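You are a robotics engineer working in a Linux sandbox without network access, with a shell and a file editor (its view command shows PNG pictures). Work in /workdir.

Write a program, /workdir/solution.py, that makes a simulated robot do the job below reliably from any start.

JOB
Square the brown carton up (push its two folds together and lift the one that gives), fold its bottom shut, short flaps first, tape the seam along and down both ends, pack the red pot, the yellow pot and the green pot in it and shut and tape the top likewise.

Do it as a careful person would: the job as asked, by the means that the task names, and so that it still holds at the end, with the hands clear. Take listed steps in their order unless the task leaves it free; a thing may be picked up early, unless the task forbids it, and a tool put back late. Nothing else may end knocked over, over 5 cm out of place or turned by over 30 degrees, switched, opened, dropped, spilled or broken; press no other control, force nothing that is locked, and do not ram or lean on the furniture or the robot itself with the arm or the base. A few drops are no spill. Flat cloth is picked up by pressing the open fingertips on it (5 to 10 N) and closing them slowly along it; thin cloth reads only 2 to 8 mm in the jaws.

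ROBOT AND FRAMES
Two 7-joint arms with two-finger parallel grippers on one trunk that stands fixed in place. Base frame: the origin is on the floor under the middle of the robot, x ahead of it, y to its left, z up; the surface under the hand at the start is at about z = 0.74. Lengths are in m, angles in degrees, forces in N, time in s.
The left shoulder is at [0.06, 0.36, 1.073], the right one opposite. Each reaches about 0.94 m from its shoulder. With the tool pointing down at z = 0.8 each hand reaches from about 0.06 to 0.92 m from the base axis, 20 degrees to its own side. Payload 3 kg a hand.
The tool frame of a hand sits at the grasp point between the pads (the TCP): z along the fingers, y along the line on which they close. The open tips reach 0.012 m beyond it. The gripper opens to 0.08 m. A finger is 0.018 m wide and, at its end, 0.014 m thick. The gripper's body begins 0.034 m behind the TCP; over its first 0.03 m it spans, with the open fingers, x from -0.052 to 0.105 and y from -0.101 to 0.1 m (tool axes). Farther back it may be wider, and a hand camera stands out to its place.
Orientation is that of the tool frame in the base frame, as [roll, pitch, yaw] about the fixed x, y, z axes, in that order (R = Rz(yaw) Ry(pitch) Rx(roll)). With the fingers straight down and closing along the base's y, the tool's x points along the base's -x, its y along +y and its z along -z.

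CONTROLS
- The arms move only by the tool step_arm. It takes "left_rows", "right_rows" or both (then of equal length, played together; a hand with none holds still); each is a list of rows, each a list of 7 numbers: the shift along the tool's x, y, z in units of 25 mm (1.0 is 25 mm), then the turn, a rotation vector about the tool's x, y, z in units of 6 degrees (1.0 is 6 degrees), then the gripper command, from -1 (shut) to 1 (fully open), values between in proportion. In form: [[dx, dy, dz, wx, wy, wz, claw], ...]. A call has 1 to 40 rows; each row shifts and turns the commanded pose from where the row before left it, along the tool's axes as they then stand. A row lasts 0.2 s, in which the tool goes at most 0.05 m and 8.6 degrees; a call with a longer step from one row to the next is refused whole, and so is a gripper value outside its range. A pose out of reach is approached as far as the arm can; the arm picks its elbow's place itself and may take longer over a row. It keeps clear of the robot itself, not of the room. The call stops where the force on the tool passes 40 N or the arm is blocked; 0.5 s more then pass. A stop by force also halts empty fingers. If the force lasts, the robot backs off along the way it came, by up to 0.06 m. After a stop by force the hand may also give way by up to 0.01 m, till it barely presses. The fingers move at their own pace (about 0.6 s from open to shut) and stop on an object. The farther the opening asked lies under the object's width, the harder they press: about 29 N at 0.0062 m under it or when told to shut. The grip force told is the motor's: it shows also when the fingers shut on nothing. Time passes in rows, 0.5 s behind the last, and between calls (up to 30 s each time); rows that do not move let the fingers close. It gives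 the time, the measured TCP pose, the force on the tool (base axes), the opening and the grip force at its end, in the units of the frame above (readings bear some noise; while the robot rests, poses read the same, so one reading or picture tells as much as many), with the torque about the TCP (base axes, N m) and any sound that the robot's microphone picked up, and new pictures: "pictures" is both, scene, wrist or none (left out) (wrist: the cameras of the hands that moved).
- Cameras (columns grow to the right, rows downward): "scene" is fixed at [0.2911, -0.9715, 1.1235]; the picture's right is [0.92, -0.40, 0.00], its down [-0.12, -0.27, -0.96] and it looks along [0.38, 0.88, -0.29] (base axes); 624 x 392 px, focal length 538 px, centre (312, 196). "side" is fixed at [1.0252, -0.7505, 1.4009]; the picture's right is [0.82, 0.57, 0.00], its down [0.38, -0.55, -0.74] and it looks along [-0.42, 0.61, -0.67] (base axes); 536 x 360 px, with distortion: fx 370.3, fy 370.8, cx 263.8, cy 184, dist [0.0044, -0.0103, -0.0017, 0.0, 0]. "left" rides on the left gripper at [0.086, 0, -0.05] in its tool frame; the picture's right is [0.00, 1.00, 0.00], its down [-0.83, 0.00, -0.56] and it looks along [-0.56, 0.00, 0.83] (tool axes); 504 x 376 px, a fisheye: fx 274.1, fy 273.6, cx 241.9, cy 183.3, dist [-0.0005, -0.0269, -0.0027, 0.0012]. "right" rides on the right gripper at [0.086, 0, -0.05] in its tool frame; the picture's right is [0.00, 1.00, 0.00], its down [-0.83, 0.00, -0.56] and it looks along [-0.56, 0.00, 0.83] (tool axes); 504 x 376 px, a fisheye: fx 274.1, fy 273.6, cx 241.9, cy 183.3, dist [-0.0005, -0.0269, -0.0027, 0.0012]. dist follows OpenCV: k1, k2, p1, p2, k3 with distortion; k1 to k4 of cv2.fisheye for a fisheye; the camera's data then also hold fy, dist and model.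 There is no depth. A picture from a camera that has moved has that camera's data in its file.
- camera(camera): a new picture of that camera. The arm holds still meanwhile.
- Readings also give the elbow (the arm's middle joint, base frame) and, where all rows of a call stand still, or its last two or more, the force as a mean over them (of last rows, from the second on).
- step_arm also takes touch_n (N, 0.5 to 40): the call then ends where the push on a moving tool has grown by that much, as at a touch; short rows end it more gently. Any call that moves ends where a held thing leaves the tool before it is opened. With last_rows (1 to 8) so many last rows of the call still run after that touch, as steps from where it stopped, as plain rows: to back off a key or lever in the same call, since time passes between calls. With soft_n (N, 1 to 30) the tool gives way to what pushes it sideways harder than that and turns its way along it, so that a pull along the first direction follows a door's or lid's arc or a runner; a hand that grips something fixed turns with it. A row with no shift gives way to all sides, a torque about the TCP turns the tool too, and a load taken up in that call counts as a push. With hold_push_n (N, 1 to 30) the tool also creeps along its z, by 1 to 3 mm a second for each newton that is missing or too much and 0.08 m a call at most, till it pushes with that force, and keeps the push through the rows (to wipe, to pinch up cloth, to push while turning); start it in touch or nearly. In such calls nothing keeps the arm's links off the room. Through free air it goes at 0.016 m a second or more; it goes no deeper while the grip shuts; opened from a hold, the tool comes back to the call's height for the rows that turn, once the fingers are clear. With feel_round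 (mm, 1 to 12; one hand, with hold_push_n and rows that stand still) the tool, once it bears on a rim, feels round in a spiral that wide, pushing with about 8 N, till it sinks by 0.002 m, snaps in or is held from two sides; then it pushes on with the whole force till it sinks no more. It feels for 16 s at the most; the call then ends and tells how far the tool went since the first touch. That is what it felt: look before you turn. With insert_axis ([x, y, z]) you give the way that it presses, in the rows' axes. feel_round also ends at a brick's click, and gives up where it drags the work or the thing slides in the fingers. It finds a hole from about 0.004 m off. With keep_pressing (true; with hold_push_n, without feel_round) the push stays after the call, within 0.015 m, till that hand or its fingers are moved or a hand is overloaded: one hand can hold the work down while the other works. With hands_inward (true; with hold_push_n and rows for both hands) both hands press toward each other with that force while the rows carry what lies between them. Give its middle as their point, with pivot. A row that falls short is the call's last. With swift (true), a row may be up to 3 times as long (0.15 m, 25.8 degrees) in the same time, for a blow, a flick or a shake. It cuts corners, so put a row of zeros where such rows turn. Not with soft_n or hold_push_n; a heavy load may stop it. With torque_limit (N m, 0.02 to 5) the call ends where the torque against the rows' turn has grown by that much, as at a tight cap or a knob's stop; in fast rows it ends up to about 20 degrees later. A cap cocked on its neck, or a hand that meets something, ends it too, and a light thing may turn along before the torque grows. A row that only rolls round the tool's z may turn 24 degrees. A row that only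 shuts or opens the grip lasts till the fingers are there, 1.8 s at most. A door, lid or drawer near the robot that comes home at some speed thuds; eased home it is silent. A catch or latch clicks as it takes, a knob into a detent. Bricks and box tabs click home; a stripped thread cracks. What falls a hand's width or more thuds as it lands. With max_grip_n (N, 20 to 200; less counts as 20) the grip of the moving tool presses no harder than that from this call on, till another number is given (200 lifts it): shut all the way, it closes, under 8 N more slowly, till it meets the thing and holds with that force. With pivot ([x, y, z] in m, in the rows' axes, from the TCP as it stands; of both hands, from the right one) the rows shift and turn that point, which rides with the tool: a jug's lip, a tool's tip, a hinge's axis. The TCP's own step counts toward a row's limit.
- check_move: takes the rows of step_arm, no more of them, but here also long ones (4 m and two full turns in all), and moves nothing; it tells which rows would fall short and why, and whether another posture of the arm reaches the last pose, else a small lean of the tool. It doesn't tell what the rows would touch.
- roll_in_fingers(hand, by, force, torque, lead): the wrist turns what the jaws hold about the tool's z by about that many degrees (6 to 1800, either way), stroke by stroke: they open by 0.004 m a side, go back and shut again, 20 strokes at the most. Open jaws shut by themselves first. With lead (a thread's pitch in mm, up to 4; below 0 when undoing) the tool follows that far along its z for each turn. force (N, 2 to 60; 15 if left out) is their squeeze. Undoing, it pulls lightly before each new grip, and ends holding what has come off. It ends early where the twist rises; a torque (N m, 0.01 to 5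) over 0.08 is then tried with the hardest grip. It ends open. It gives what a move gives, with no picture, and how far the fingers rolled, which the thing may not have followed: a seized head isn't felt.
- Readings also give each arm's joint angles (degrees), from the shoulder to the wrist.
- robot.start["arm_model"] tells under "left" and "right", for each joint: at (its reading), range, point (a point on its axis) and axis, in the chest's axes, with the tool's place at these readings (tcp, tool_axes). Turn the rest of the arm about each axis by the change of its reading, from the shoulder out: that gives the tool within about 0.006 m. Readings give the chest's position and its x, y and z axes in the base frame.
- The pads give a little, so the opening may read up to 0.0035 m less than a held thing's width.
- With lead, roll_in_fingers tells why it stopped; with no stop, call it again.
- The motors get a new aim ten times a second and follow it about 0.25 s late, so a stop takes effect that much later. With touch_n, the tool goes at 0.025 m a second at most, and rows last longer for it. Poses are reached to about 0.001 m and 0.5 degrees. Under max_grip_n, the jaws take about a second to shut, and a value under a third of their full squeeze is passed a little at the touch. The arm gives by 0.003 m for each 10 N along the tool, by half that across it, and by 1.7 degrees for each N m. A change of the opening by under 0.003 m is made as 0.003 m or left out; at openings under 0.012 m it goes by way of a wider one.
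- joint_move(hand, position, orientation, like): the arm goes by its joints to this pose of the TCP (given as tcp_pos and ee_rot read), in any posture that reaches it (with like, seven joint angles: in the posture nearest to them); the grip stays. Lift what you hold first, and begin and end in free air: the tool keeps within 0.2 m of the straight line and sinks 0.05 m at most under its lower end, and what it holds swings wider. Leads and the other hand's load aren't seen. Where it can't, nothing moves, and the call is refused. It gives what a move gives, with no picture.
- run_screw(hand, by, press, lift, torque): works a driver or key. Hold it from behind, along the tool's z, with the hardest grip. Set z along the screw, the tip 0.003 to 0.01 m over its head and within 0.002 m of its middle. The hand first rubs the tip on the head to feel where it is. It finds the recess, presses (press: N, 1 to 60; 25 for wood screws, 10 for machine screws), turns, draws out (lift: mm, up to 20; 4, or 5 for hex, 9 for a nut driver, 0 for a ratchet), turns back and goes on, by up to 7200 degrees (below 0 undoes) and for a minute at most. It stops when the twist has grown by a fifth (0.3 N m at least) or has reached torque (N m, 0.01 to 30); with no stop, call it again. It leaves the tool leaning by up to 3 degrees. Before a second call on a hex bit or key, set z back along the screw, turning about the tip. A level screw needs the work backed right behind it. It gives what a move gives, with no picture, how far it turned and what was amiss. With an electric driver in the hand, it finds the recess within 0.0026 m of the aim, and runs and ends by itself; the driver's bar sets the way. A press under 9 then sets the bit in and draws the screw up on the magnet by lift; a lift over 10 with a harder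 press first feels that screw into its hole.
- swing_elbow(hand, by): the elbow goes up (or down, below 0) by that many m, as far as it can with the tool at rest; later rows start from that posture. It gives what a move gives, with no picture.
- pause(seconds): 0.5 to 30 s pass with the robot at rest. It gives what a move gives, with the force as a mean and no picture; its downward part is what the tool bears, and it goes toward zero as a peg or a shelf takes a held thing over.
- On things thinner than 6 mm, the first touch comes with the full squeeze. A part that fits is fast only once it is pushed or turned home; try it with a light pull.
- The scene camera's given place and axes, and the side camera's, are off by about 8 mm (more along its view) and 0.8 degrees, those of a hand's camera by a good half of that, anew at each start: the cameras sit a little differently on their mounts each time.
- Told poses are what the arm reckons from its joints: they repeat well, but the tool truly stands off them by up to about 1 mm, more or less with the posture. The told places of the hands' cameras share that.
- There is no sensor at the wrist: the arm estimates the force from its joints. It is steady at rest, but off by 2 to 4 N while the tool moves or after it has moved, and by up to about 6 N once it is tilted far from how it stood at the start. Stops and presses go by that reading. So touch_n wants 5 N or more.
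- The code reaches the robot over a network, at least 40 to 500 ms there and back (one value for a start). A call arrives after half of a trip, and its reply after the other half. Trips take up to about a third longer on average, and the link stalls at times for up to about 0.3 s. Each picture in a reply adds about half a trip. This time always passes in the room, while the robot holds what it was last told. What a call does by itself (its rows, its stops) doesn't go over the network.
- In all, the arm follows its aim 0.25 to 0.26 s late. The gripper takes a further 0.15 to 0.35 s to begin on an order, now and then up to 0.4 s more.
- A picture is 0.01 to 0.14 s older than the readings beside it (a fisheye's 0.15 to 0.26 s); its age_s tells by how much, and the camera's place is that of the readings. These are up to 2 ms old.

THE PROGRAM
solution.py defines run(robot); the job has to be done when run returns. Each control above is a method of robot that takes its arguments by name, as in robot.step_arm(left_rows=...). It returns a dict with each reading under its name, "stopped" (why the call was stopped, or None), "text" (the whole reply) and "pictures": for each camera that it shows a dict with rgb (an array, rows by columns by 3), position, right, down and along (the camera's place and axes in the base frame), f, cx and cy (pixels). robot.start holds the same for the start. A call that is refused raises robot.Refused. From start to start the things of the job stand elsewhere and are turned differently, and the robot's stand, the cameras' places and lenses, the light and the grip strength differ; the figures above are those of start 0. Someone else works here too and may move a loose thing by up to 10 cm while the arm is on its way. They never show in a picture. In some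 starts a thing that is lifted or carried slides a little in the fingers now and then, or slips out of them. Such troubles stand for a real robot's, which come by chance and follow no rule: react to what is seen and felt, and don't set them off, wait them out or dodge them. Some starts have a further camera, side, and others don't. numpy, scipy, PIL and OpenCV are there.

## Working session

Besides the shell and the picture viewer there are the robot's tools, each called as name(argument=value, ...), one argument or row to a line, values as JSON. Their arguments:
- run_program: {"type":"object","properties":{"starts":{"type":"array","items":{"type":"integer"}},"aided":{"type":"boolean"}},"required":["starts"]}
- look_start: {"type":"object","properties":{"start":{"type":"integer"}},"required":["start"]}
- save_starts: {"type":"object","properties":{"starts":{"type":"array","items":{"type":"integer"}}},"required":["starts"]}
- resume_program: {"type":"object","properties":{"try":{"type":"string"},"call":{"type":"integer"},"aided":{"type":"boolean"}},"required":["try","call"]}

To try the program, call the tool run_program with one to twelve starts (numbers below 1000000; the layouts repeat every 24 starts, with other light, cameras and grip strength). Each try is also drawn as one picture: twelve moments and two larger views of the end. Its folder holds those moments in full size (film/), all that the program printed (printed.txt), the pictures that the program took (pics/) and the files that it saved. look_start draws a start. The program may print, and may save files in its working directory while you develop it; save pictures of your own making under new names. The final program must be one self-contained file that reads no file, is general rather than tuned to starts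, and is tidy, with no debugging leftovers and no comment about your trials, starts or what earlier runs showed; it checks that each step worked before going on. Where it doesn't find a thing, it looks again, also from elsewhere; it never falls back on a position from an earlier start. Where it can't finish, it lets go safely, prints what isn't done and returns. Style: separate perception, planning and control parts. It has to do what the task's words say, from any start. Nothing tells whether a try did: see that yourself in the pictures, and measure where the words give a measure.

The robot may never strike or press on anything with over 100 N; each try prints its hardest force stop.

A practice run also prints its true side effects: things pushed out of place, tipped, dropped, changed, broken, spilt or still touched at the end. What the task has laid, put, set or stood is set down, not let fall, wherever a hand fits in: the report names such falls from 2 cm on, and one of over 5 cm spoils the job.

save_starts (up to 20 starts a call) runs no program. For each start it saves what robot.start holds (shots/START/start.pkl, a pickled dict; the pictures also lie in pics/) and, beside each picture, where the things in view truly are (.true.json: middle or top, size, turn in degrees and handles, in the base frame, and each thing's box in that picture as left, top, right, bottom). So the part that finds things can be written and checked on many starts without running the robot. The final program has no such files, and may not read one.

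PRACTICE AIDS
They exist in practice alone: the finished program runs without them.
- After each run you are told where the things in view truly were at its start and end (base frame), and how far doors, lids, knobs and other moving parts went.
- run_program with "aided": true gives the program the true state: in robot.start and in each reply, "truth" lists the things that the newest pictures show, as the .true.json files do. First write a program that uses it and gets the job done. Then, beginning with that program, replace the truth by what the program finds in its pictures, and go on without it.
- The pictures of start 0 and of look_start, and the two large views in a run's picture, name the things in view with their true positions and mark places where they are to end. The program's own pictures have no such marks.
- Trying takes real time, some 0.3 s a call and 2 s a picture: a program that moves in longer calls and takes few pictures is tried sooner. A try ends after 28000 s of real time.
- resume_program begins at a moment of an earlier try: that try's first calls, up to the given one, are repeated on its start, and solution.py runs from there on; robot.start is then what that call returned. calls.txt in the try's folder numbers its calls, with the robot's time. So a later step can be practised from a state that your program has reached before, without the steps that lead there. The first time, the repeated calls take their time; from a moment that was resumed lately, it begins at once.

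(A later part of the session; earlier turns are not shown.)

run_program(
  starts=[25,37,40,46,33,27],
  aided=true,
)

```text
start 25: the program ran to its end; ended at 424 s after 286 calls; force stops 1, the hardest at 40 N; side effects: none; picture: runs/056_start25/film.png
truly, at the start (base frame, m): brown carton middle [0.736, -0.131, 0.742], turned -88.0 degrees; red pot middle [0.787, 0.044, 0.76], turned 31.0 degrees; brown carton inside top [0.692, -0.132, 0.818], turned -88.0 degrees; yellow pot middle [0.673, 0.036, 0.76], turned -179.0 degrees; green pot middle [0.786, 0.161, 0.76], turned 45.0 degrees; brown carton back bottom flap middle [0.654, -0.284, 0.751], turned to 0.0 degrees (shut 90.0, open 0.0); brown carton right bottom flap middle [0.659, -0.319, 0.744], turned to -0.0 degrees (shut 90.0, open 0.0); brown carton back wall middle [0.742, -0.28, 0.751], turned to 178.0 degrees (shut 90.0, open 0.0); brown carton right wall middle [0.744, -0.316, 0.744], turned to 2.0 degrees (shut 90.0, open 0.0); brown carton front bottom flap middle [0.647, -0.134, 0.742], turned to 0.0 degrees (shut 90.0, open 0.0); brown carton back top flap middle [0.831, -0.277, 0.751], turned to 0.0 degrees (shut 90.0, open 0.0); brown carton left bottom flap middle [0.65, -0.099, 0.748], turned to 0.0 degrees (shut 90.0, open 0.0); brown carton right top flap middle [0.829, -0.312, 0.744], turned to -0.0 degrees (shut 90.0, open 0.0); brown carton left wall middle [0.735, -0.095, 0.748], turned to 2.0 degrees (shut 90.0, open 0.0); red tape gun middle [0.785, -0.493, 0.769], turned -10.0 degrees; brown carton front top flap middle [0.825, -0.127, 0.742], turned to 0.0 degrees (shut 90.0, open 0.0)
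truly, at the end (base frame, m): brown carton middle [0.706, 0.002, 0.866], turned 168.0 degrees; red pot middle [0.859, 0.239, 0.76], turned 31.0 degrees; brown carton inside top [0.69, -0.073, 0.911], turned 168.0 degrees; yellow pot middle [0.62, 0.225, 0.76], turned -179.0 degrees; green pot middle [0.83, 0.15, 0.76], turned 90.0 degrees; red tape gun middle [0.78, -0.493, 0.769], turned -10.0 degrees; brown carton right bottom flap middle [0.616, -0.058, 0.913], turned to 90.0 degrees (shut 90.0, open 0.0); brown carton front bottom flap middle [0.698, -0.036, 0.917], turned to 90.3 degrees (shut 90.0, open 0.0); brown carton right wall middle [0.579, -0.05, 0.866], turned to 89.0 degrees (shut 90.0, open 0.0); brown carton back bottom flap middle [0.679, -0.111, 0.917], turned to 90.2 degrees (shut 90.0, open 0.0); brown carton back wall middle [0.672, -0.148, 0.866], turned to 91.0 degrees (shut 90.0, open 0.0); brown carton left bottom flap middle [0.761, -0.088, 0.913], turned to 90.0 degrees (shut 90.0, open 0.0); brown carton back top flap middle [0.672, -0.147, 0.778], turned to 1.1 degrees (shut 90.0, open 0.0); brown carton right top flap middle [0.579, -0.05, 0.782], turned to -0.0 degrees (shut 90.0, open 0.0); brown carton left wall middle [0.798, -0.096, 0.866], turned to 89.0 degrees (shut 90.0, open 0.0); brown carton front top flap middle [0.706, 0.002, 0.778], turned to -1.0 degrees (shut 90.0, open 0.0)
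truly, parts that move: brown carton back bottom flap turns from 90 (shut) to 0 (open) degrees: 0 at the start, -4.9 to 90.3 on the way, 90.2 at the end; brown carton right bottom flap turns from 90 (shut) to 0 (open) degrees: -0 at the start, -0 to 162.6 on the way, 90 at the end; brown carton back wall turns from 90 (shut) to 0 (open) degrees: 178 at the start, 45 to 178 on the way, 91 at the end; brown carton right wall turns from 90 (shut) to 0 (open) degrees: 2 at the start, 2 to 135.1 on the way, 89 at the end; brown carton front bottom flap turns from 90 (shut) to 0 (open) degrees: 0 at the start, -4.9 to 90.3 on the way, 90.3 at the end; brown carton back top flap turns from 90 (shut) to 0 (open) degrees: 0 at the start, -0.3 to 2.7 on the way, 1.1 at the end; brown carton left bottom flap turns from 90 (shut) to 0 (open) degrees: 0 at the start, 0 to 161.8 on the way, 90 at the end; brown carton right top flap turns from 90 (shut) to 0 (open) degrees: -0 at the start, -0 to -0 on the way, -0 at the end
A move was cut short: stopped in row 19 (right hand): the force on the tool passed its limit at 40 n (the readings are from after the stop); the commanded pose is now the measured one.
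The tape gun has moved.
The tape gun has moved.
The tape gun has moved.
FAILED 7 tape the bottom the tape gun has moved

start 37: the program ran to its end; ended at 439 s after 223 calls; force stops 0; side effects: mail gun is still touched; picture: runs/056_start37/film.png
truly, at the start (base frame, m): brown carton middle [0.734, -0.079, 0.742], turned -115.0 degrees; red pot middle [0.549, 0.048, 0.76], turned -158.0 degrees; brown carton inside top [0.694, -0.06, 0.818], turned -115.0 degrees; yellow pot middle [0.747, 0.135, 0.76], turned 179.0 degrees; green pot middle [0.846, 0.142, 0.76], turned 21.0 degrees; brown carton back bottom flap middle [0.59, -0.177, 0.751], turned to 0.0 degrees (shut 90.0, open 0.0); brown carton right bottom flap middle [0.579, -0.21, 0.744], turned to -0.0 degrees (shut 90.0, open 0.0); brown carton back wall middle [0.671, -0.214, 0.751], turned to 178.0 degrees (shut 90.0, open 0.0); brown carton right wall middle [0.656, -0.246, 0.744], turned to 2.0 degrees (shut 90.0, open 0.0); brown carton right top flap middle [0.733, -0.282, 0.744], turned to -0.0 degrees (shut 90.0, open 0.0); brown carton back top flap middle [0.751, -0.252, 0.751], turned to 0.0 degrees (shut 90.0, open 0.0); red tape gun middle [0.693, -0.438, 0.769], turned 8.0 degrees; brown carton front bottom flap middle [0.653, -0.041, 0.742], turned to 0.0 degrees (shut 90.0, open 0.0); brown carton left bottom flap middle [0.672, -0.011, 0.748], turned to 0.0 degrees (shut 90.0, open 0.0); brown carton left wall middle [0.749, -0.047, 0.748], turned to 2.0 degrees (shut 90.0, open 0.0); brown carton front top flap middle [0.814, -0.116, 0.742], turned to 0.0 degrees (shut 90.0, open 0.0)
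truly, at the end (base frame, m): brown carton middle [0.653, 0.015, 0.866], turned 157.0 degrees; red pot middle [0.52, 0.245, 0.76], turned -158.0 degrees; brown carton inside top [0.623, -0.055, 0.911], turned 157.0 degrees; yellow pot middle [0.685, 0.305, 0.76], turned 179.0 degrees; green pot middle [0.846, 0.142, 0.76], turned 21.0 degrees; red tape gun middle [0.461, 0.009, 1.136], turned -24.0 degrees; brown carton front bottom flap middle [0.638, -0.02, 0.917], turned to 90.3 degrees (shut 90.0, open 0.0); brown carton left bottom flap middle [0.69, -0.083, 0.913], turned to 90.0 degrees (shut 90.0, open 0.0); brown carton right bottom flap middle [0.553, -0.027, 0.913], turned to 90.1 degrees (shut 90.0, open 0.0); brown carton back bottom flap middle [0.605, -0.09, 0.917], turned to 90.2 degrees (shut 90.0, open 0.0); brown carton left wall middle [0.725, -0.098, 0.866], turned to 89.0 degrees (shut 90.0, open 0.0); brown carton right wall middle [0.518, -0.012, 0.866], turned to 89.0 degrees (shut 90.0, open 0.0); brown carton front top flap middle [0.652, 0.014, 0.778], turned to 1.7 degrees (shut 90.0, open 0.0); brown carton back wall middle [0.591, -0.125, 0.866], turned to 91.0 degrees (shut 90.0, open 0.0); brown carton left top flap middle [0.725, -0.098, 0.782], turned to 0.0 degrees (shut 90.0, open 0.0); brown carton right top flap middle [0.519, -0.011, 0.782], turned to -0.0 degrees (shut 90.0, open 0.0)
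truly, parts that move: brown carton back bottom flap turns from 90 (shut) to 0 (open) degrees: 0 at the start, -5.3 to 90.4 on the way, 90.2 at the end; brown carton right bottom flap turns from 90 (shut) to 0 (open) degrees: -0 at the start, -0 to 165 on the way, 90.1 at the end; brown carton back wall turns from 90 (shut) to 0 (open) degrees: 178 at the start, 45 to 178 on the way, 91 at the end; brown carton right wall turns from 90 (shut) to 0 (open) degrees: 2 at the start, 2 to 135.1 on the way, 89 at the end; brown carton right top flap turns from 90 (shut) to 0 (open) degrees: -0 at the start, -0 to -0 on the way, -0 at the end; brown carton back top flap turns from 90 (shut) to 0 (open) degrees: 0 at the start, -0.3 to 1.9 on the way, 0.9 at the end; brown carton front bottom flap turns from 90 (shut) to 0 (open) degrees: 0 at the start, -5.1 to 90.4 on the way, 90.3 at the end; brown carton left bottom flap turns from 90 (shut) to 0 (open) degrees: 0 at the start, 0 to 158.7 on the way, 90 at the end
The robot refused a move: it found no way there; nothing moved.
FAILED 7 tape the bottom the robot refused a move: it found no way there; nothing moved

start 40: the program ran to its end; ended at 367 s after 256 calls; force stops 0; side effects: none; picture: runs/056_start40/film.png
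truly, at the start (base frame, m): brown carton middle [0.623, -0.221, 0.742], turned -85.0 degrees; red pot middle [0.622, -0.002, 0.76], turned 8.0 degrees; brown carton inside top [0.579, -0.225, 0.818], turned -85.0 degrees; yellow pot middle [0.816, -0.126, 0.76], turned 76.0 degrees; green pot middle [0.858, -0.017, 0.76], turned -109.0 degrees; brown carton front bottom flap middle [0.535, -0.229, 0.742], turned to 0.0 degrees (shut 90.0, open 0.0); brown carton back bottom flap middle [0.548, -0.378, 0.751], turned to 0.0 degrees (shut 90.0, open 0.0); brown carton left bottom flap middle [0.535, -0.193, 0.748], turned to 0.0 degrees (shut 90.0, open 0.0); brown carton right bottom flap middle [0.555, -0.413, 0.744], turned to -0.0 degrees (shut 90.0, open 0.0); brown carton left wall middle [0.62, -0.186, 0.748], turned to 2.0 degrees (shut 90.0, open 0.0); brown carton back wall middle [0.636, -0.37, 0.751], turned to 178.0 degrees (shut 90.0, open 0.0); brown carton right wall middle [0.639, -0.406, 0.744], turned to 2.0 degrees (shut 90.0, open 0.0); brown carton left top flap middle [0.705, -0.179, 0.748], turned to 0.0 degrees (shut 90.0, open 0.0); brown carton front top flap middle [0.712, -0.213, 0.742], turned to 0.0 degrees (shut 90.0, open 0.0); brown carton back top flap middle [0.725, -0.363, 0.751], turned to 0.0 degrees (shut 90.0, open 0.0); brown carton right top flap middle [0.724, -0.398, 0.744], turned to -0.0 degrees (shut 90.0, open 0.0)
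truly, at the end (base frame, m): brown carton middle [0.646, -0.033, 0.866], turned 157.0 degrees; red pot middle [0.606, 0.16, 0.76], turned 8.0 degrees; brown carton inside top [0.615, -0.103, 0.911], turned 157.0 degrees; yellow pot middle [0.784, 0.1, 0.76], turned 76.0 degrees; green pot middle [0.874, 0.054, 0.76], turned -64.0 degrees; red tape gun middle [0.803, -0.595, 0.769], turned 16.0 degrees; brown carton front bottom flap middle [0.635, -0.058, 0.944], turned to 46.1 degrees (shut 90.0, open 0.0); brown carton right bottom flap middle [0.546, -0.074, 0.915], turned to 87.4 degrees (shut 90.0, open 0.0); brown carton back bottom flap middle [0.594, -0.147, 0.943], turned to 46.4 degrees (shut 90.0, open 0.0); brown carton right wall middle [0.511, -0.058, 0.866], turned to 89.1 degrees (shut 90.0, open 0.0); brown carton left bottom flap middle [0.682, -0.132, 0.915], turned to 87.4 degrees (shut 90.0, open 0.0); brown carton back wall middle [0.583, -0.173, 0.866], turned to 90.9 degrees (shut 90.0, open 0.0); brown carton right top flap middle [0.511, -0.058, 0.782], turned to -0.0 degrees (shut 90.0, open 0.0); brown carton left wall middle [0.717, -0.147, 0.866], turned to 89.1 degrees (shut 90.0, open 0.0); brown carton front top flap middle [0.645, -0.034, 0.778], turned to 1.5 degrees (shut 90.0, open 0.0); brown carton back top flap middle [0.583, -0.173, 0.778], turned to 0.6 degrees (shut 90.0, open 0.0)
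truly, parts that move: brown carton front bottom flap turns from 90 (shut) to 0 (open) degrees: 0 at the start, -3.3 to 90.3 on the way, 46.1 at the end; brown carton back bottom flap turns from 90 (shut) to 0 (open) degrees: 0 at the start, -3.1 to 90.3 on the way, 46.4 at the end; brown carton left bottom flap turns from 90 (shut) to 0 (open) degrees: 0 at the start, 0 to 161.4 on the way, 87.4 at the end; brown carton right bottom flap turns from 90 (shut) to 0 (open) degrees: -0 at the start, -0 to 162.5 on the way, 87.4 at the end; brown carton left wall turns from 90 (shut) to 0 (open) degrees: 2 at the start, 2 to 135.1 on the way, 89.1 at the end; brown carton back wall turns from 90 (shut) to 0 (open) degrees: 178 at the start, 45 to 178 on the way, 90.9 at the end; brown carton right wall turns from 90 (shut) to 0 (open) degrees: 2 at the start, 2 to 135.1 on the way, 89.1 at the end; brown carton left top flap turns from 90 (shut) to 0 (open) degrees: 0 at the start, 0 to 0 on the way, 0 at the end
The robot refused a move: it found no way there; nothing moved.
The tape gun has moved.
The tape gun has moved.
The tape gun has moved.
FAILED 7 tape the bottom the tape gun has moved

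start 46: the program ran to its end; ended at 418 s after 262 calls; force stops 1, the hardest at 40 N; side effects: none; picture: runs/056_start46/film.png
truly, at the start (base frame, m): red pot middle [0.629, 0.099, 0.76], turned 138.0 degrees; brown carton inside top [0.619, -0.1, 0.818], turned -107.0 degrees; yellow pot middle [0.727, 0.096, 0.76], turned 30.0 degrees; green pot middle [0.594, 0.21, 0.76], turned -144.0 degrees; brown carton back bottom flap middle [0.533, -0.23, 0.751], turned to 0.0 degrees (shut 90.0, open 0.0); brown carton right bottom flap middle [0.526, -0.264, 0.744], turned to -0.0 degrees (shut 90.0, open 0.0); brown carton back wall middle [0.617, -0.256, 0.751], turned to 178.0 degrees (shut 90.0, open 0.0); brown carton right wall middle [0.607, -0.29, 0.744], turned to 2.0 degrees (shut 90.0, open 0.0); brown carton front bottom flap middle [0.577, -0.087, 0.742], turned to 0.0 degrees (shut 90.0, open 0.0); brown carton left bottom flap middle [0.591, -0.054, 0.748], turned to 0.0 degrees (shut 90.0, open 0.0); brown carton back top flap middle [0.702, -0.282, 0.751], turned to 0.0 degrees (shut 90.0, open 0.0); brown carton left wall middle [0.672, -0.079, 0.748], turned to 2.0 degrees (shut 90.0, open 0.0); brown carton right top flap middle [0.688, -0.315, 0.744], turned to -0.0 degrees (shut 90.0, open 0.0); brown carton front top flap middle [0.747, -0.139, 0.742], turned to 0.0 degrees (shut 90.0, open 0.0); brown carton left top flap middle [0.753, -0.104, 0.748], turned to 0.0 degrees (shut 90.0, open 0.0)
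truly, at the end (base frame, m): brown carton middle [0.672, 0.01, 0.866], turned 167.0 degrees; red pot middle [0.641, 0.295, 0.76], turned 137.0 degrees; brown carton inside top [0.655, -0.064, 0.911], turned 167.0 degrees; yellow pot middle [0.551, 0.309, 0.76], turned 30.0 degrees; green pot middle [0.594, 0.21, 0.76], turned -144.0 degrees; red tape gun middle [0.691, -0.532, 0.769], turned 6.0 degrees; brown carton right bottom flap middle [0.582, -0.048, 0.913], turned to 90.0 degrees (shut 90.0, open 0.0); brown carton front bottom flap middle [0.664, -0.027, 0.917], turned to 90.3 degrees (shut 90.0, open 0.0); brown carton right wall middle [0.545, -0.039, 0.866], turned to 89.1 degrees (shut 90.0, open 0.0); brown carton back bottom flap middle [0.644, -0.102, 0.917], turned to 90.2 degrees (shut 90.0, open 0.0); brown carton left bottom flap middle [0.726, -0.08, 0.913], turned to 90.0 degrees (shut 90.0, open 0.0); brown carton back wall middle [0.636, -0.139, 0.866], turned to 90.9 degrees (shut 90.0, open 0.0); brown carton right top flap middle [0.545, -0.039, 0.782], turned to -0.0 degrees (shut 90.0, open 0.0); brown carton left wall middle [0.763, -0.09, 0.866], turned to 89.1 degrees (shut 90.0, open 0.0); brown carton front top flap middle [0.672, 0.009, 0.778], turned to 1.4 degrees (shut 90.0, open 0.0); brown carton back top flap middle [0.636, -0.138, 0.778], turned to 0.7 degrees (shut 90.0, open 0.0)
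truly, parts that move: brown carton back bottom flap turns from 90 (shut) to 0 (open) degrees: 0 at the start, -4.6 to 90.3 on the way, 90.2 at the end; brown carton right bottom flap turns from 90 (shut) to 0 (open) degrees: -0 at the start, -0 to 165.1 on the way, 90 at the end; brown carton back wall turns from 90 (shut) to 0 (open) degrees: 178 at the start, 45 to 178 on the way, 90.9 at the end; brown carton right wall turns from 90 (shut) to 0 (open) degrees: 2 at the start, 2 to 135.1 on the way, 89.1 at the end; brown carton front bottom flap turns from 90 (shut) to 0 (open) degrees: 0 at the start, -4.7 to 90.3 on the way, 90.3 at the end; brown carton left bottom flap turns from 90 (shut) to 0 (open) degrees: 0 at the start, 0 to 160.6 on the way, 90 at the end; brown carton back top flap turns from 90 (shut) to 0 (open) degrees: 0 at the start, -0.5 to 1.8 on the way, 0.7 at the end; brown carton left wall turns from 90 (shut) to 0 (open) degrees: 2 at the start, 2 to 135.1 on the way, 89.1 at the end
A move was cut short: stopped in row 18 (right hand): the force on the tool passed its limit at 40 n (the readings are from after the stop); the commanded pose is now the measured one.
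The tape gun has moved.
The tape gun has moved.
The tape gun has moved.
FAILED 7 tape the bottom the tape gun has moved

start 33: the program ran to its end; ended at 691 s after 443 calls; force stops 0; side effects: none; picture: runs/056_start33/film.png
truly, at the start (base frame, m): brown carton middle [0.682, -0.174, 0.742], turned -109.0 degrees; red pot middle [0.842, 0.047, 0.76], turned -14.0 degrees; brown carton inside top [0.64, -0.159, 0.818], turned -109.0 degrees; yellow pot middle [0.655, 0.185, 0.76], turned -139.0 degrees; green pot middle [0.82, -0.036, 0.76], turned -101.0 degrees; brown carton back bottom flap middle [0.548, -0.286, 0.751], turned to 0.0 degrees (shut 90.0, open 0.0); brown carton right bottom flap middle [0.54, -0.32, 0.744], turned to -0.0 degrees (shut 90.0, open 0.0); brown carton back wall middle [0.632, -0.315, 0.751], turned to 178.0 degrees (shut 90.0, open 0.0); brown carton right wall middle [0.62, -0.349, 0.744], turned to 2.0 degrees (shut 90.0, open 0.0); brown carton front bottom flap middle [0.598, -0.144, 0.742], turned to 0.0 degrees (shut 90.0, open 0.0); brown carton left bottom flap middle [0.613, -0.112, 0.748], turned to 0.0 degrees (shut 90.0, open 0.0); brown carton back top flap middle [0.716, -0.345, 0.751], turned to 0.0 degrees (shut 90.0, open 0.0); brown carton left wall middle [0.694, -0.141, 0.748], turned to 2.0 degrees (shut 90.0, open 0.0); brown carton right top flap middle [0.7, -0.377, 0.744], turned to -0.0 degrees (shut 90.0, open 0.0); brown carton front top flap middle [0.766, -0.203, 0.742], turned to 0.0 degrees (shut 90.0, open 0.0); brown carton left top flap middle [0.774, -0.169, 0.748], turned to 0.0 degrees (shut 90.0, open 0.0)
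truly, at the end (base frame, m): brown carton middle [0.645, 0.017, 0.792], turned -22.0 degrees; red pot middle [0.883, 0.096, 0.76], turned -60.0 degrees; brown carton inside top [0.616, -0.055, 0.748], turned -22.0 degrees; yellow pot middle [0.601, 0.204, 0.76], turned -139.0 degrees; green pot middle [0.779, 0.146, 0.76], turned -107.0 degrees; brown carton front top flap middle [0.656, 0.045, 0.867], turned to -52.0 degrees (shut 90.0, open 0.0); brown carton right top flap middle [0.721, -0.097, 0.877], turned to -0.0 degrees (shut 90.0, open 0.0); brown carton right wall middle [0.721, -0.097, 0.792], turned to 89.1 degrees (shut 90.0, open 0.0); brown carton right bottom flap middle [0.685, -0.083, 0.746], turned to 89.9 degrees (shut 90.0, open 0.0); brown carton back top flap middle [0.578, -0.155, 0.866], turned to -52.2 degrees (shut 90.0, open 0.0); brown carton front bottom flap middle [0.631, -0.019, 0.742], turned to 90.2 degrees (shut 90.0, open 0.0); brown carton left top flap middle [0.513, -0.013, 0.877], turned to 0.0 degrees (shut 90.0, open 0.0); brown carton back bottom flap middle [0.604, -0.091, 0.742], turned to 90.1 degrees (shut 90.0, open 0.0); brown carton left bottom flap middle [0.549, -0.027, 0.746], turned to 89.9 degrees (shut 90.0, open 0.0); brown carton back wall middle [0.59, -0.127, 0.792], turned to 90.9 degrees (shut 90.0, open 0.0); brown carton left wall middle [0.513, -0.013, 0.792], turned to 89.1 degrees (shut 90.0, open 0.0)
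truly, parts that move: brown carton back bottom flap turns from 90 (shut) to 0 (open) degrees: 0 at the start, -4.8 to 90.4 on the way, 90.1 at the end; brown carton right bottom flap turns from 90 (shut) to 0 (open) degrees: -0 at the start, -0 to 164.7 on the way, 89.9 at the end; brown carton back wall turns from 90 (shut) to 0 (open) degrees: 178 at the start, 45 to 178 on the way, 90.9 at the end; brown carton right wall turns from 90 (shut) to 0 (open) degrees: 2 at the start, 2 to 135.1 on the way, 89.1 at the end; brown carton front bottom flap turns from 90 (shut) to 0 (open) degrees: 0 at the start, -4.6 to 90.3 on the way, 90.2 at the end; brown carton left bottom flap turns from 90 (shut) to 0 (open) degrees: 0 at the start, 0 to 160.6 on the way, 89.9 at the end; brown carton back top flap turns from 90 (shut) to 0 (open) degrees: 0 at the start, -102.7 to 2 on the way, -52.2 at the end; brown carton left wall turns from 90 (shut) to 0 (open) degrees: 2 at the start, 2 to 135.1 on the way, 89.1 at the end
A move was cut short: stopped in row 4 (left hand): the held thing left the tool; the commanded pose is now the measured one.
The robot refused a move: it found no way there; nothing moved.
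The robot refused a move: it found no way there; nothing moved.
The robot refused a move: it found no way there; nothing moved.
The robot refused a move: it found no way there; nothing moved.
FAILED 10 pack the red pot the robot refused a move: it found no way there; nothing moved

start 27: the program ran to its end; ended at 595 s after 392 calls; force stops 0; side effects: none; picture: runs/056_start27/film.png
truly, at the start (base frame, m): brown carton middle [0.595, -0.156, 0.742], turned -111.0 degrees; red pot middle [0.57, 0.049, 0.76], turned -54.0 degrees; brown carton inside top [0.553, -0.14, 0.818], turned -111.0 degrees; yellow pot middle [0.621, 0.172, 0.76], turned -141.0 degrees; green pot middle [0.475, 0.218, 0.76], turned -13.0 degrees; brown carton back bottom flap middle [0.458, -0.263, 0.751], turned to 0.0 degrees (shut 90.0, open 0.0); brown carton front bottom flap middle [0.512, -0.124, 0.742], turned to 0.0 degrees (shut 90.0, open 0.0); brown carton back wall middle [0.54, -0.296, 0.751], turned to 178.0 degrees (shut 90.0, open 0.0); brown carton right bottom flap middle [0.448, -0.297, 0.744], turned to -0.0 degrees (shut 90.0, open 0.0); brown carton left bottom flap middle [0.529, -0.092, 0.748], turned to 0.0 degrees (shut 90.0, open 0.0); brown carton right wall middle [0.527, -0.328, 0.744], turned to 2.0 degrees (shut 90.0, open 0.0); brown carton left wall middle [0.608, -0.123, 0.748], turned to 2.0 degrees (shut 90.0, open 0.0); brown carton back top flap middle [0.623, -0.328, 0.751], turned to 0.0 degrees (shut 90.0, open 0.0); brown carton front top flap middle [0.678, -0.188, 0.742], turned to 0.0 degrees (shut 90.0, open 0.0); brown carton right top flap middle [0.607, -0.359, 0.744], turned to -0.0 degrees (shut 90.0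, open 0.0); brown carton left top flap middle [0.687, -0.154, 0.748], turned to 0.0 degrees (shut 90.0, open 0.0)
truly, at the end (base frame, m): brown carton middle [0.615, 0.058, 0.782], turned -22.0 degrees; red pot middle [0.739, 0.14, 0.76], turned -54.0 degrees; brown carton inside top [0.582, -0.024, 0.793], turned -22.0 degrees; yellow pot middle [0.56, 0.215, 0.76], turned -141.0 degrees; green pot middle [0.47, 0.246, 0.76], turned -13.0 degrees; brown carton back top flap middle [0.594, -0.007, 0.945], turned to 1.6 degrees (shut 90.0, open 0.0); brown carton back wall middle [0.573, -0.057, 0.875], turned to 91.7 degrees (shut 90.0, open 0.0); brown carton front top flap middle [0.635, 0.107, 0.853], turned to 0.4 degrees (shut 90.0, open 0.0); brown carton right top flap middle [0.717, 0.006, 0.896], turned to -0.0 degrees (shut 90.0, open 0.0); brown carton left top flap middle [0.51, 0.09, 0.896], turned to 0.0 degrees (shut 90.0, open 0.0); brown carton back bottom flap middle [0.565, -0.077, 0.798], turned to 51.8 degrees (shut 90.0, open 0.0); brown carton right wall middle [0.698, -0.042, 0.829], turned to 88.3 degrees (shut 90.0, open 0.0); brown carton left wall middle [0.491, 0.042, 0.829], turned to 88.3 degrees (shut 90.0, open 0.0); brown carton right bottom flap middle [0.651, -0.055, 0.791], turned to 88.3 degrees (shut 90.0, open 0.0); brown carton left bottom flap middle [0.515, 0.002, 0.79], turned to 88.4 degrees (shut 90.0, open 0.0); brown carton front bottom flap middle [0.589, -0.006, 0.742], turned to 52.8 degrees (shut 90.0, open 0.0)
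truly, parts that move: brown carton back bottom flap turns from 90 (shut) to 0 (open) degrees: 0 at the start, -4.3 to 90.3 on the way, 51.8 at the end; brown carton front bottom flap turns from 90 (shut) to 0 (open) degrees: 0 at the start, -4.3 to 90.3 on the way, 52.8 at the end; brown carton back wall turns from 90 (shut) to 0 (open) degrees: 178 at the start, 45 to 178 on the way, 91.7 at the end; brown carton right bottom flap turns from 90 (shut) to 0 (open) degrees: -0 at the start, -0 to 158.5 on the way, 88.3 at the end; brown carton left bottom flap turns from 90 (shut) to 0 (open) degrees: 0 at the start, 0 to 163.8 on the way, 88.4 at the end; brown carton right wall turns from 90 (shut) to 0 (open) degrees: 2 at the start, 2 to 135.1 on the way, 88.3 at the end; brown carton left wall turns from 90 (shut) to 0 (open) degrees: 2 at the start, 2 to 135.1 on the way, 88.3 at the end; brown carton back top flap turns from 90 (shut) to 0 (open) degrees: 0 at the start, -0.4 to 1.6 on the way, 1.6 at the end
A move was cut short: stopped in row 14 (right hand): the force on the tool changed by as much as was asked; the commanded pose now lies on the row's line, as far along as the tool got.
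A long flap does not stay open.
A move was cut short: stopped in row 14 (right hand): the force on the tool changed by as much as was asked; the commanded pose now lies on the row's line, as far along as the tool got.
A move was cut short: stopped in row 14 (right hand): the force on the tool changed by as much as was asked; the commanded pose now lies on the row's line, as far along as the tool got.
FAILED 9 open its top a move was cut short: stopped in row 14 (right hand): the force on the tool changed by as much as was asked; the commanded pose now lies on the row's line, as far along as the tool got
```

```bash
cd /workdir; python3 tools/summ.py 56 | cut -c1-170 | grep -v "find_gun None"
```

```text
##### 056_start46
   7@174 #206 !! TROUBLE a move was cut short: stopped in row 18 (right hand): the force on the tool passed its limit at 40 N (the readings are from after the stop); the 
   7@174 #209 SLID red ta [-40.0, 18.0, -1.0]->[-39.0, 17.0, -4.0] tilt 4
   7@174 #232 !! TROUBLE the tape gun has moved
   7@174 #247 !! TROUBLE the tape gun has moved
   7@174 #262 !! TROUBLE the tape gun has moved
   7@174 #262 FAILED 7 tape the bottom the tape gun has moved
##### 056_start37
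   7@188 #222 !! TROUBLE the robot refused a move: it found no way there; nothing moved
   7@188 #223 FAILED 7 tape the bottom the robot refused a move: it found no way there; nothing moved
##### 056_start33
   1@25 #84 !! TROUBLE a move was cut short: stopped in row 4 (left hand): the held thing left the tool; the commanded pose is now the measured one
   10@311 #313 low score -0.03 [l j7 m1@8, l mob0.024@3, l link2-fixed 0.014@3 /9]
   10@311 #322 !! TROUBLE the robot refused a move: it found no way there; nothing moved
   10@311 #322 low score -0.02 [l j7 m2@3, l mob0.022@3, l link2-fixed 0.016@3 /8]
   10@311 #351 low score -0.04 [l j7 m1@8, l mob0.026@3, l link2-fixed 0.018@3 /9]
   10@311 #360 !! TROUBLE the robot refused a move: it found no way there; nothing moved
   10@311 #360 low score -0.01 [l j7 m2@3, l mob0.024@3 /8]
   10@311 #389 low score -0.02 [l j7 m2@8, l mob0.028@3 /9]
   10@311 #398 !! TROUBLE the robot refused a move: it found no way there; nothing moved
   10@311 #398 low score -0.01 [l j7 m2@3, l mob0.023@3 /8]
   10@311 #427 low score -0.04 [l j7 m1@8, l mob0.027@3 /9]
   10@311 #436 !! TROUBLE the robot refused a move: it found no way there; nothing moved
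   10@311 #436 low score -0.01 [l j7 m2@3, l mob0.025@3 /8]
   10@311 #443 FAILED 10 pack the red pot the robot refused a move: it found no way there; nothing moved
##### 056_start25
   7@199 #230 !! TROUBLE a move was cut short: stopped in row 19 (right hand): the force on the tool passed its limit at 40 N (the readings are from after the stop); the 
   7@199 #233 SLID red ta [-40.0, 17.0, 0.0]->[-38.0, 18.0, -4.0] tilt 7
   7@199 #256 !! TROUBLE the tape gun has moved
   7@199 #271 !! TROUBLE the tape gun has moved
   7@199 #286 !! TROUBLE the tape gun has moved
   7@199 #286 FAILED 7 tape the bottom the tape gun has moved
##### 056_start40
   7@186 #201 !! TROUBLE the robot refused a move: it found no way there; nothing moved
   7@186 #226 !! TROUBLE the tape gun has moved
   7@186 #241 !! TROUBLE the tape gun has moved
   7@186 #256 !! TROUBLE the tape gun has moved
   7@186 #256 FAILED 7 tape the bottom the tape gun has moved
##### 056_start27
   7@216 #230 low score 0.01 [r j5 m2@24, arms -0.069 /36]
   7@216 #251 SLID red ta [-39.0, 17.0, 10.0]->[-39.0, 18.0, 13.0] tilt 17
   9@285 #292 !! TROUBLE a move was cut short: stopped in row 14 (right hand): the force on the tool changed by as much as was asked; the commanded pose now lies on the r
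   9@285 #332 find_carton None
   9@285 #337 !! TROUBLE a long flap does not stay open
   9@285 #365 !! TROUBLE a move was cut short: stopped in row 14 (right hand): the force on the tool changed by as much as was asked; the commanded pose now lies on the r
   9@285 #392 !! TROUBLE a move was cut short: stopped in row 14 (right hand): the force on the tool changed by as much as was asked; the commanded pose now lies on the r
   9@285 #392 FAILED 9 open its top a move was cut short: stopped in row 14 (right hand): the force on the tool changed by as much as was asked; the commanded pose now li
```

```bash
cd /workdir && ls && wc -l src/* dev/* tools/*
```

```text
__pycache__
build.sh
data
dev
mk.sh
pics
runs
shots
solution.py
src
start0
tools
v
   301 src/1_common.py
   305 src/2_perception.py
   697 src/3_planning.py
    77 src/4_control.py
   414 src/5_job.py
   118 dev/base.py
    34 dev/cam.py
    18 dev/dbg.py
    16 dev/e1.py
    21 dev/e10.py
    14 dev/e11.py
     7 dev/e12.py
    35 dev/e13.py
    19 dev/e14.py
    13 dev/e15.py
    35 dev/e16.py
    22 dev/e17.py
    27 dev/e18.py
    14 dev/e19.py
    21 dev/e2.py
    26 dev/e20.py
    27 dev/e21.py
    19 dev/e22.py
    27 dev/e23.py
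    21 dev/e24.py
    19 dev/e25.py
    34 dev/e26.py
    17 dev/e27.py
    19 dev/e28.py
    16 dev/e29.py
    27 dev/e3.py
    20 dev/e4.py
    17 dev/e5.py
    16 dev/e6.py
    33 dev/e7.py
     9 dev/e8.py
    36 dev/e9.py
   108 dev/harness.py
    73 dev/kin.py
    55 dev/steps1.py
    20 dev/why.py
     8 tools/crop.py
    12 tools/lib.py
    59 tools/mock.py
    10 tools/mont.py
    77 tools/plib.py
    18 tools/summ.py
  3031 total
```

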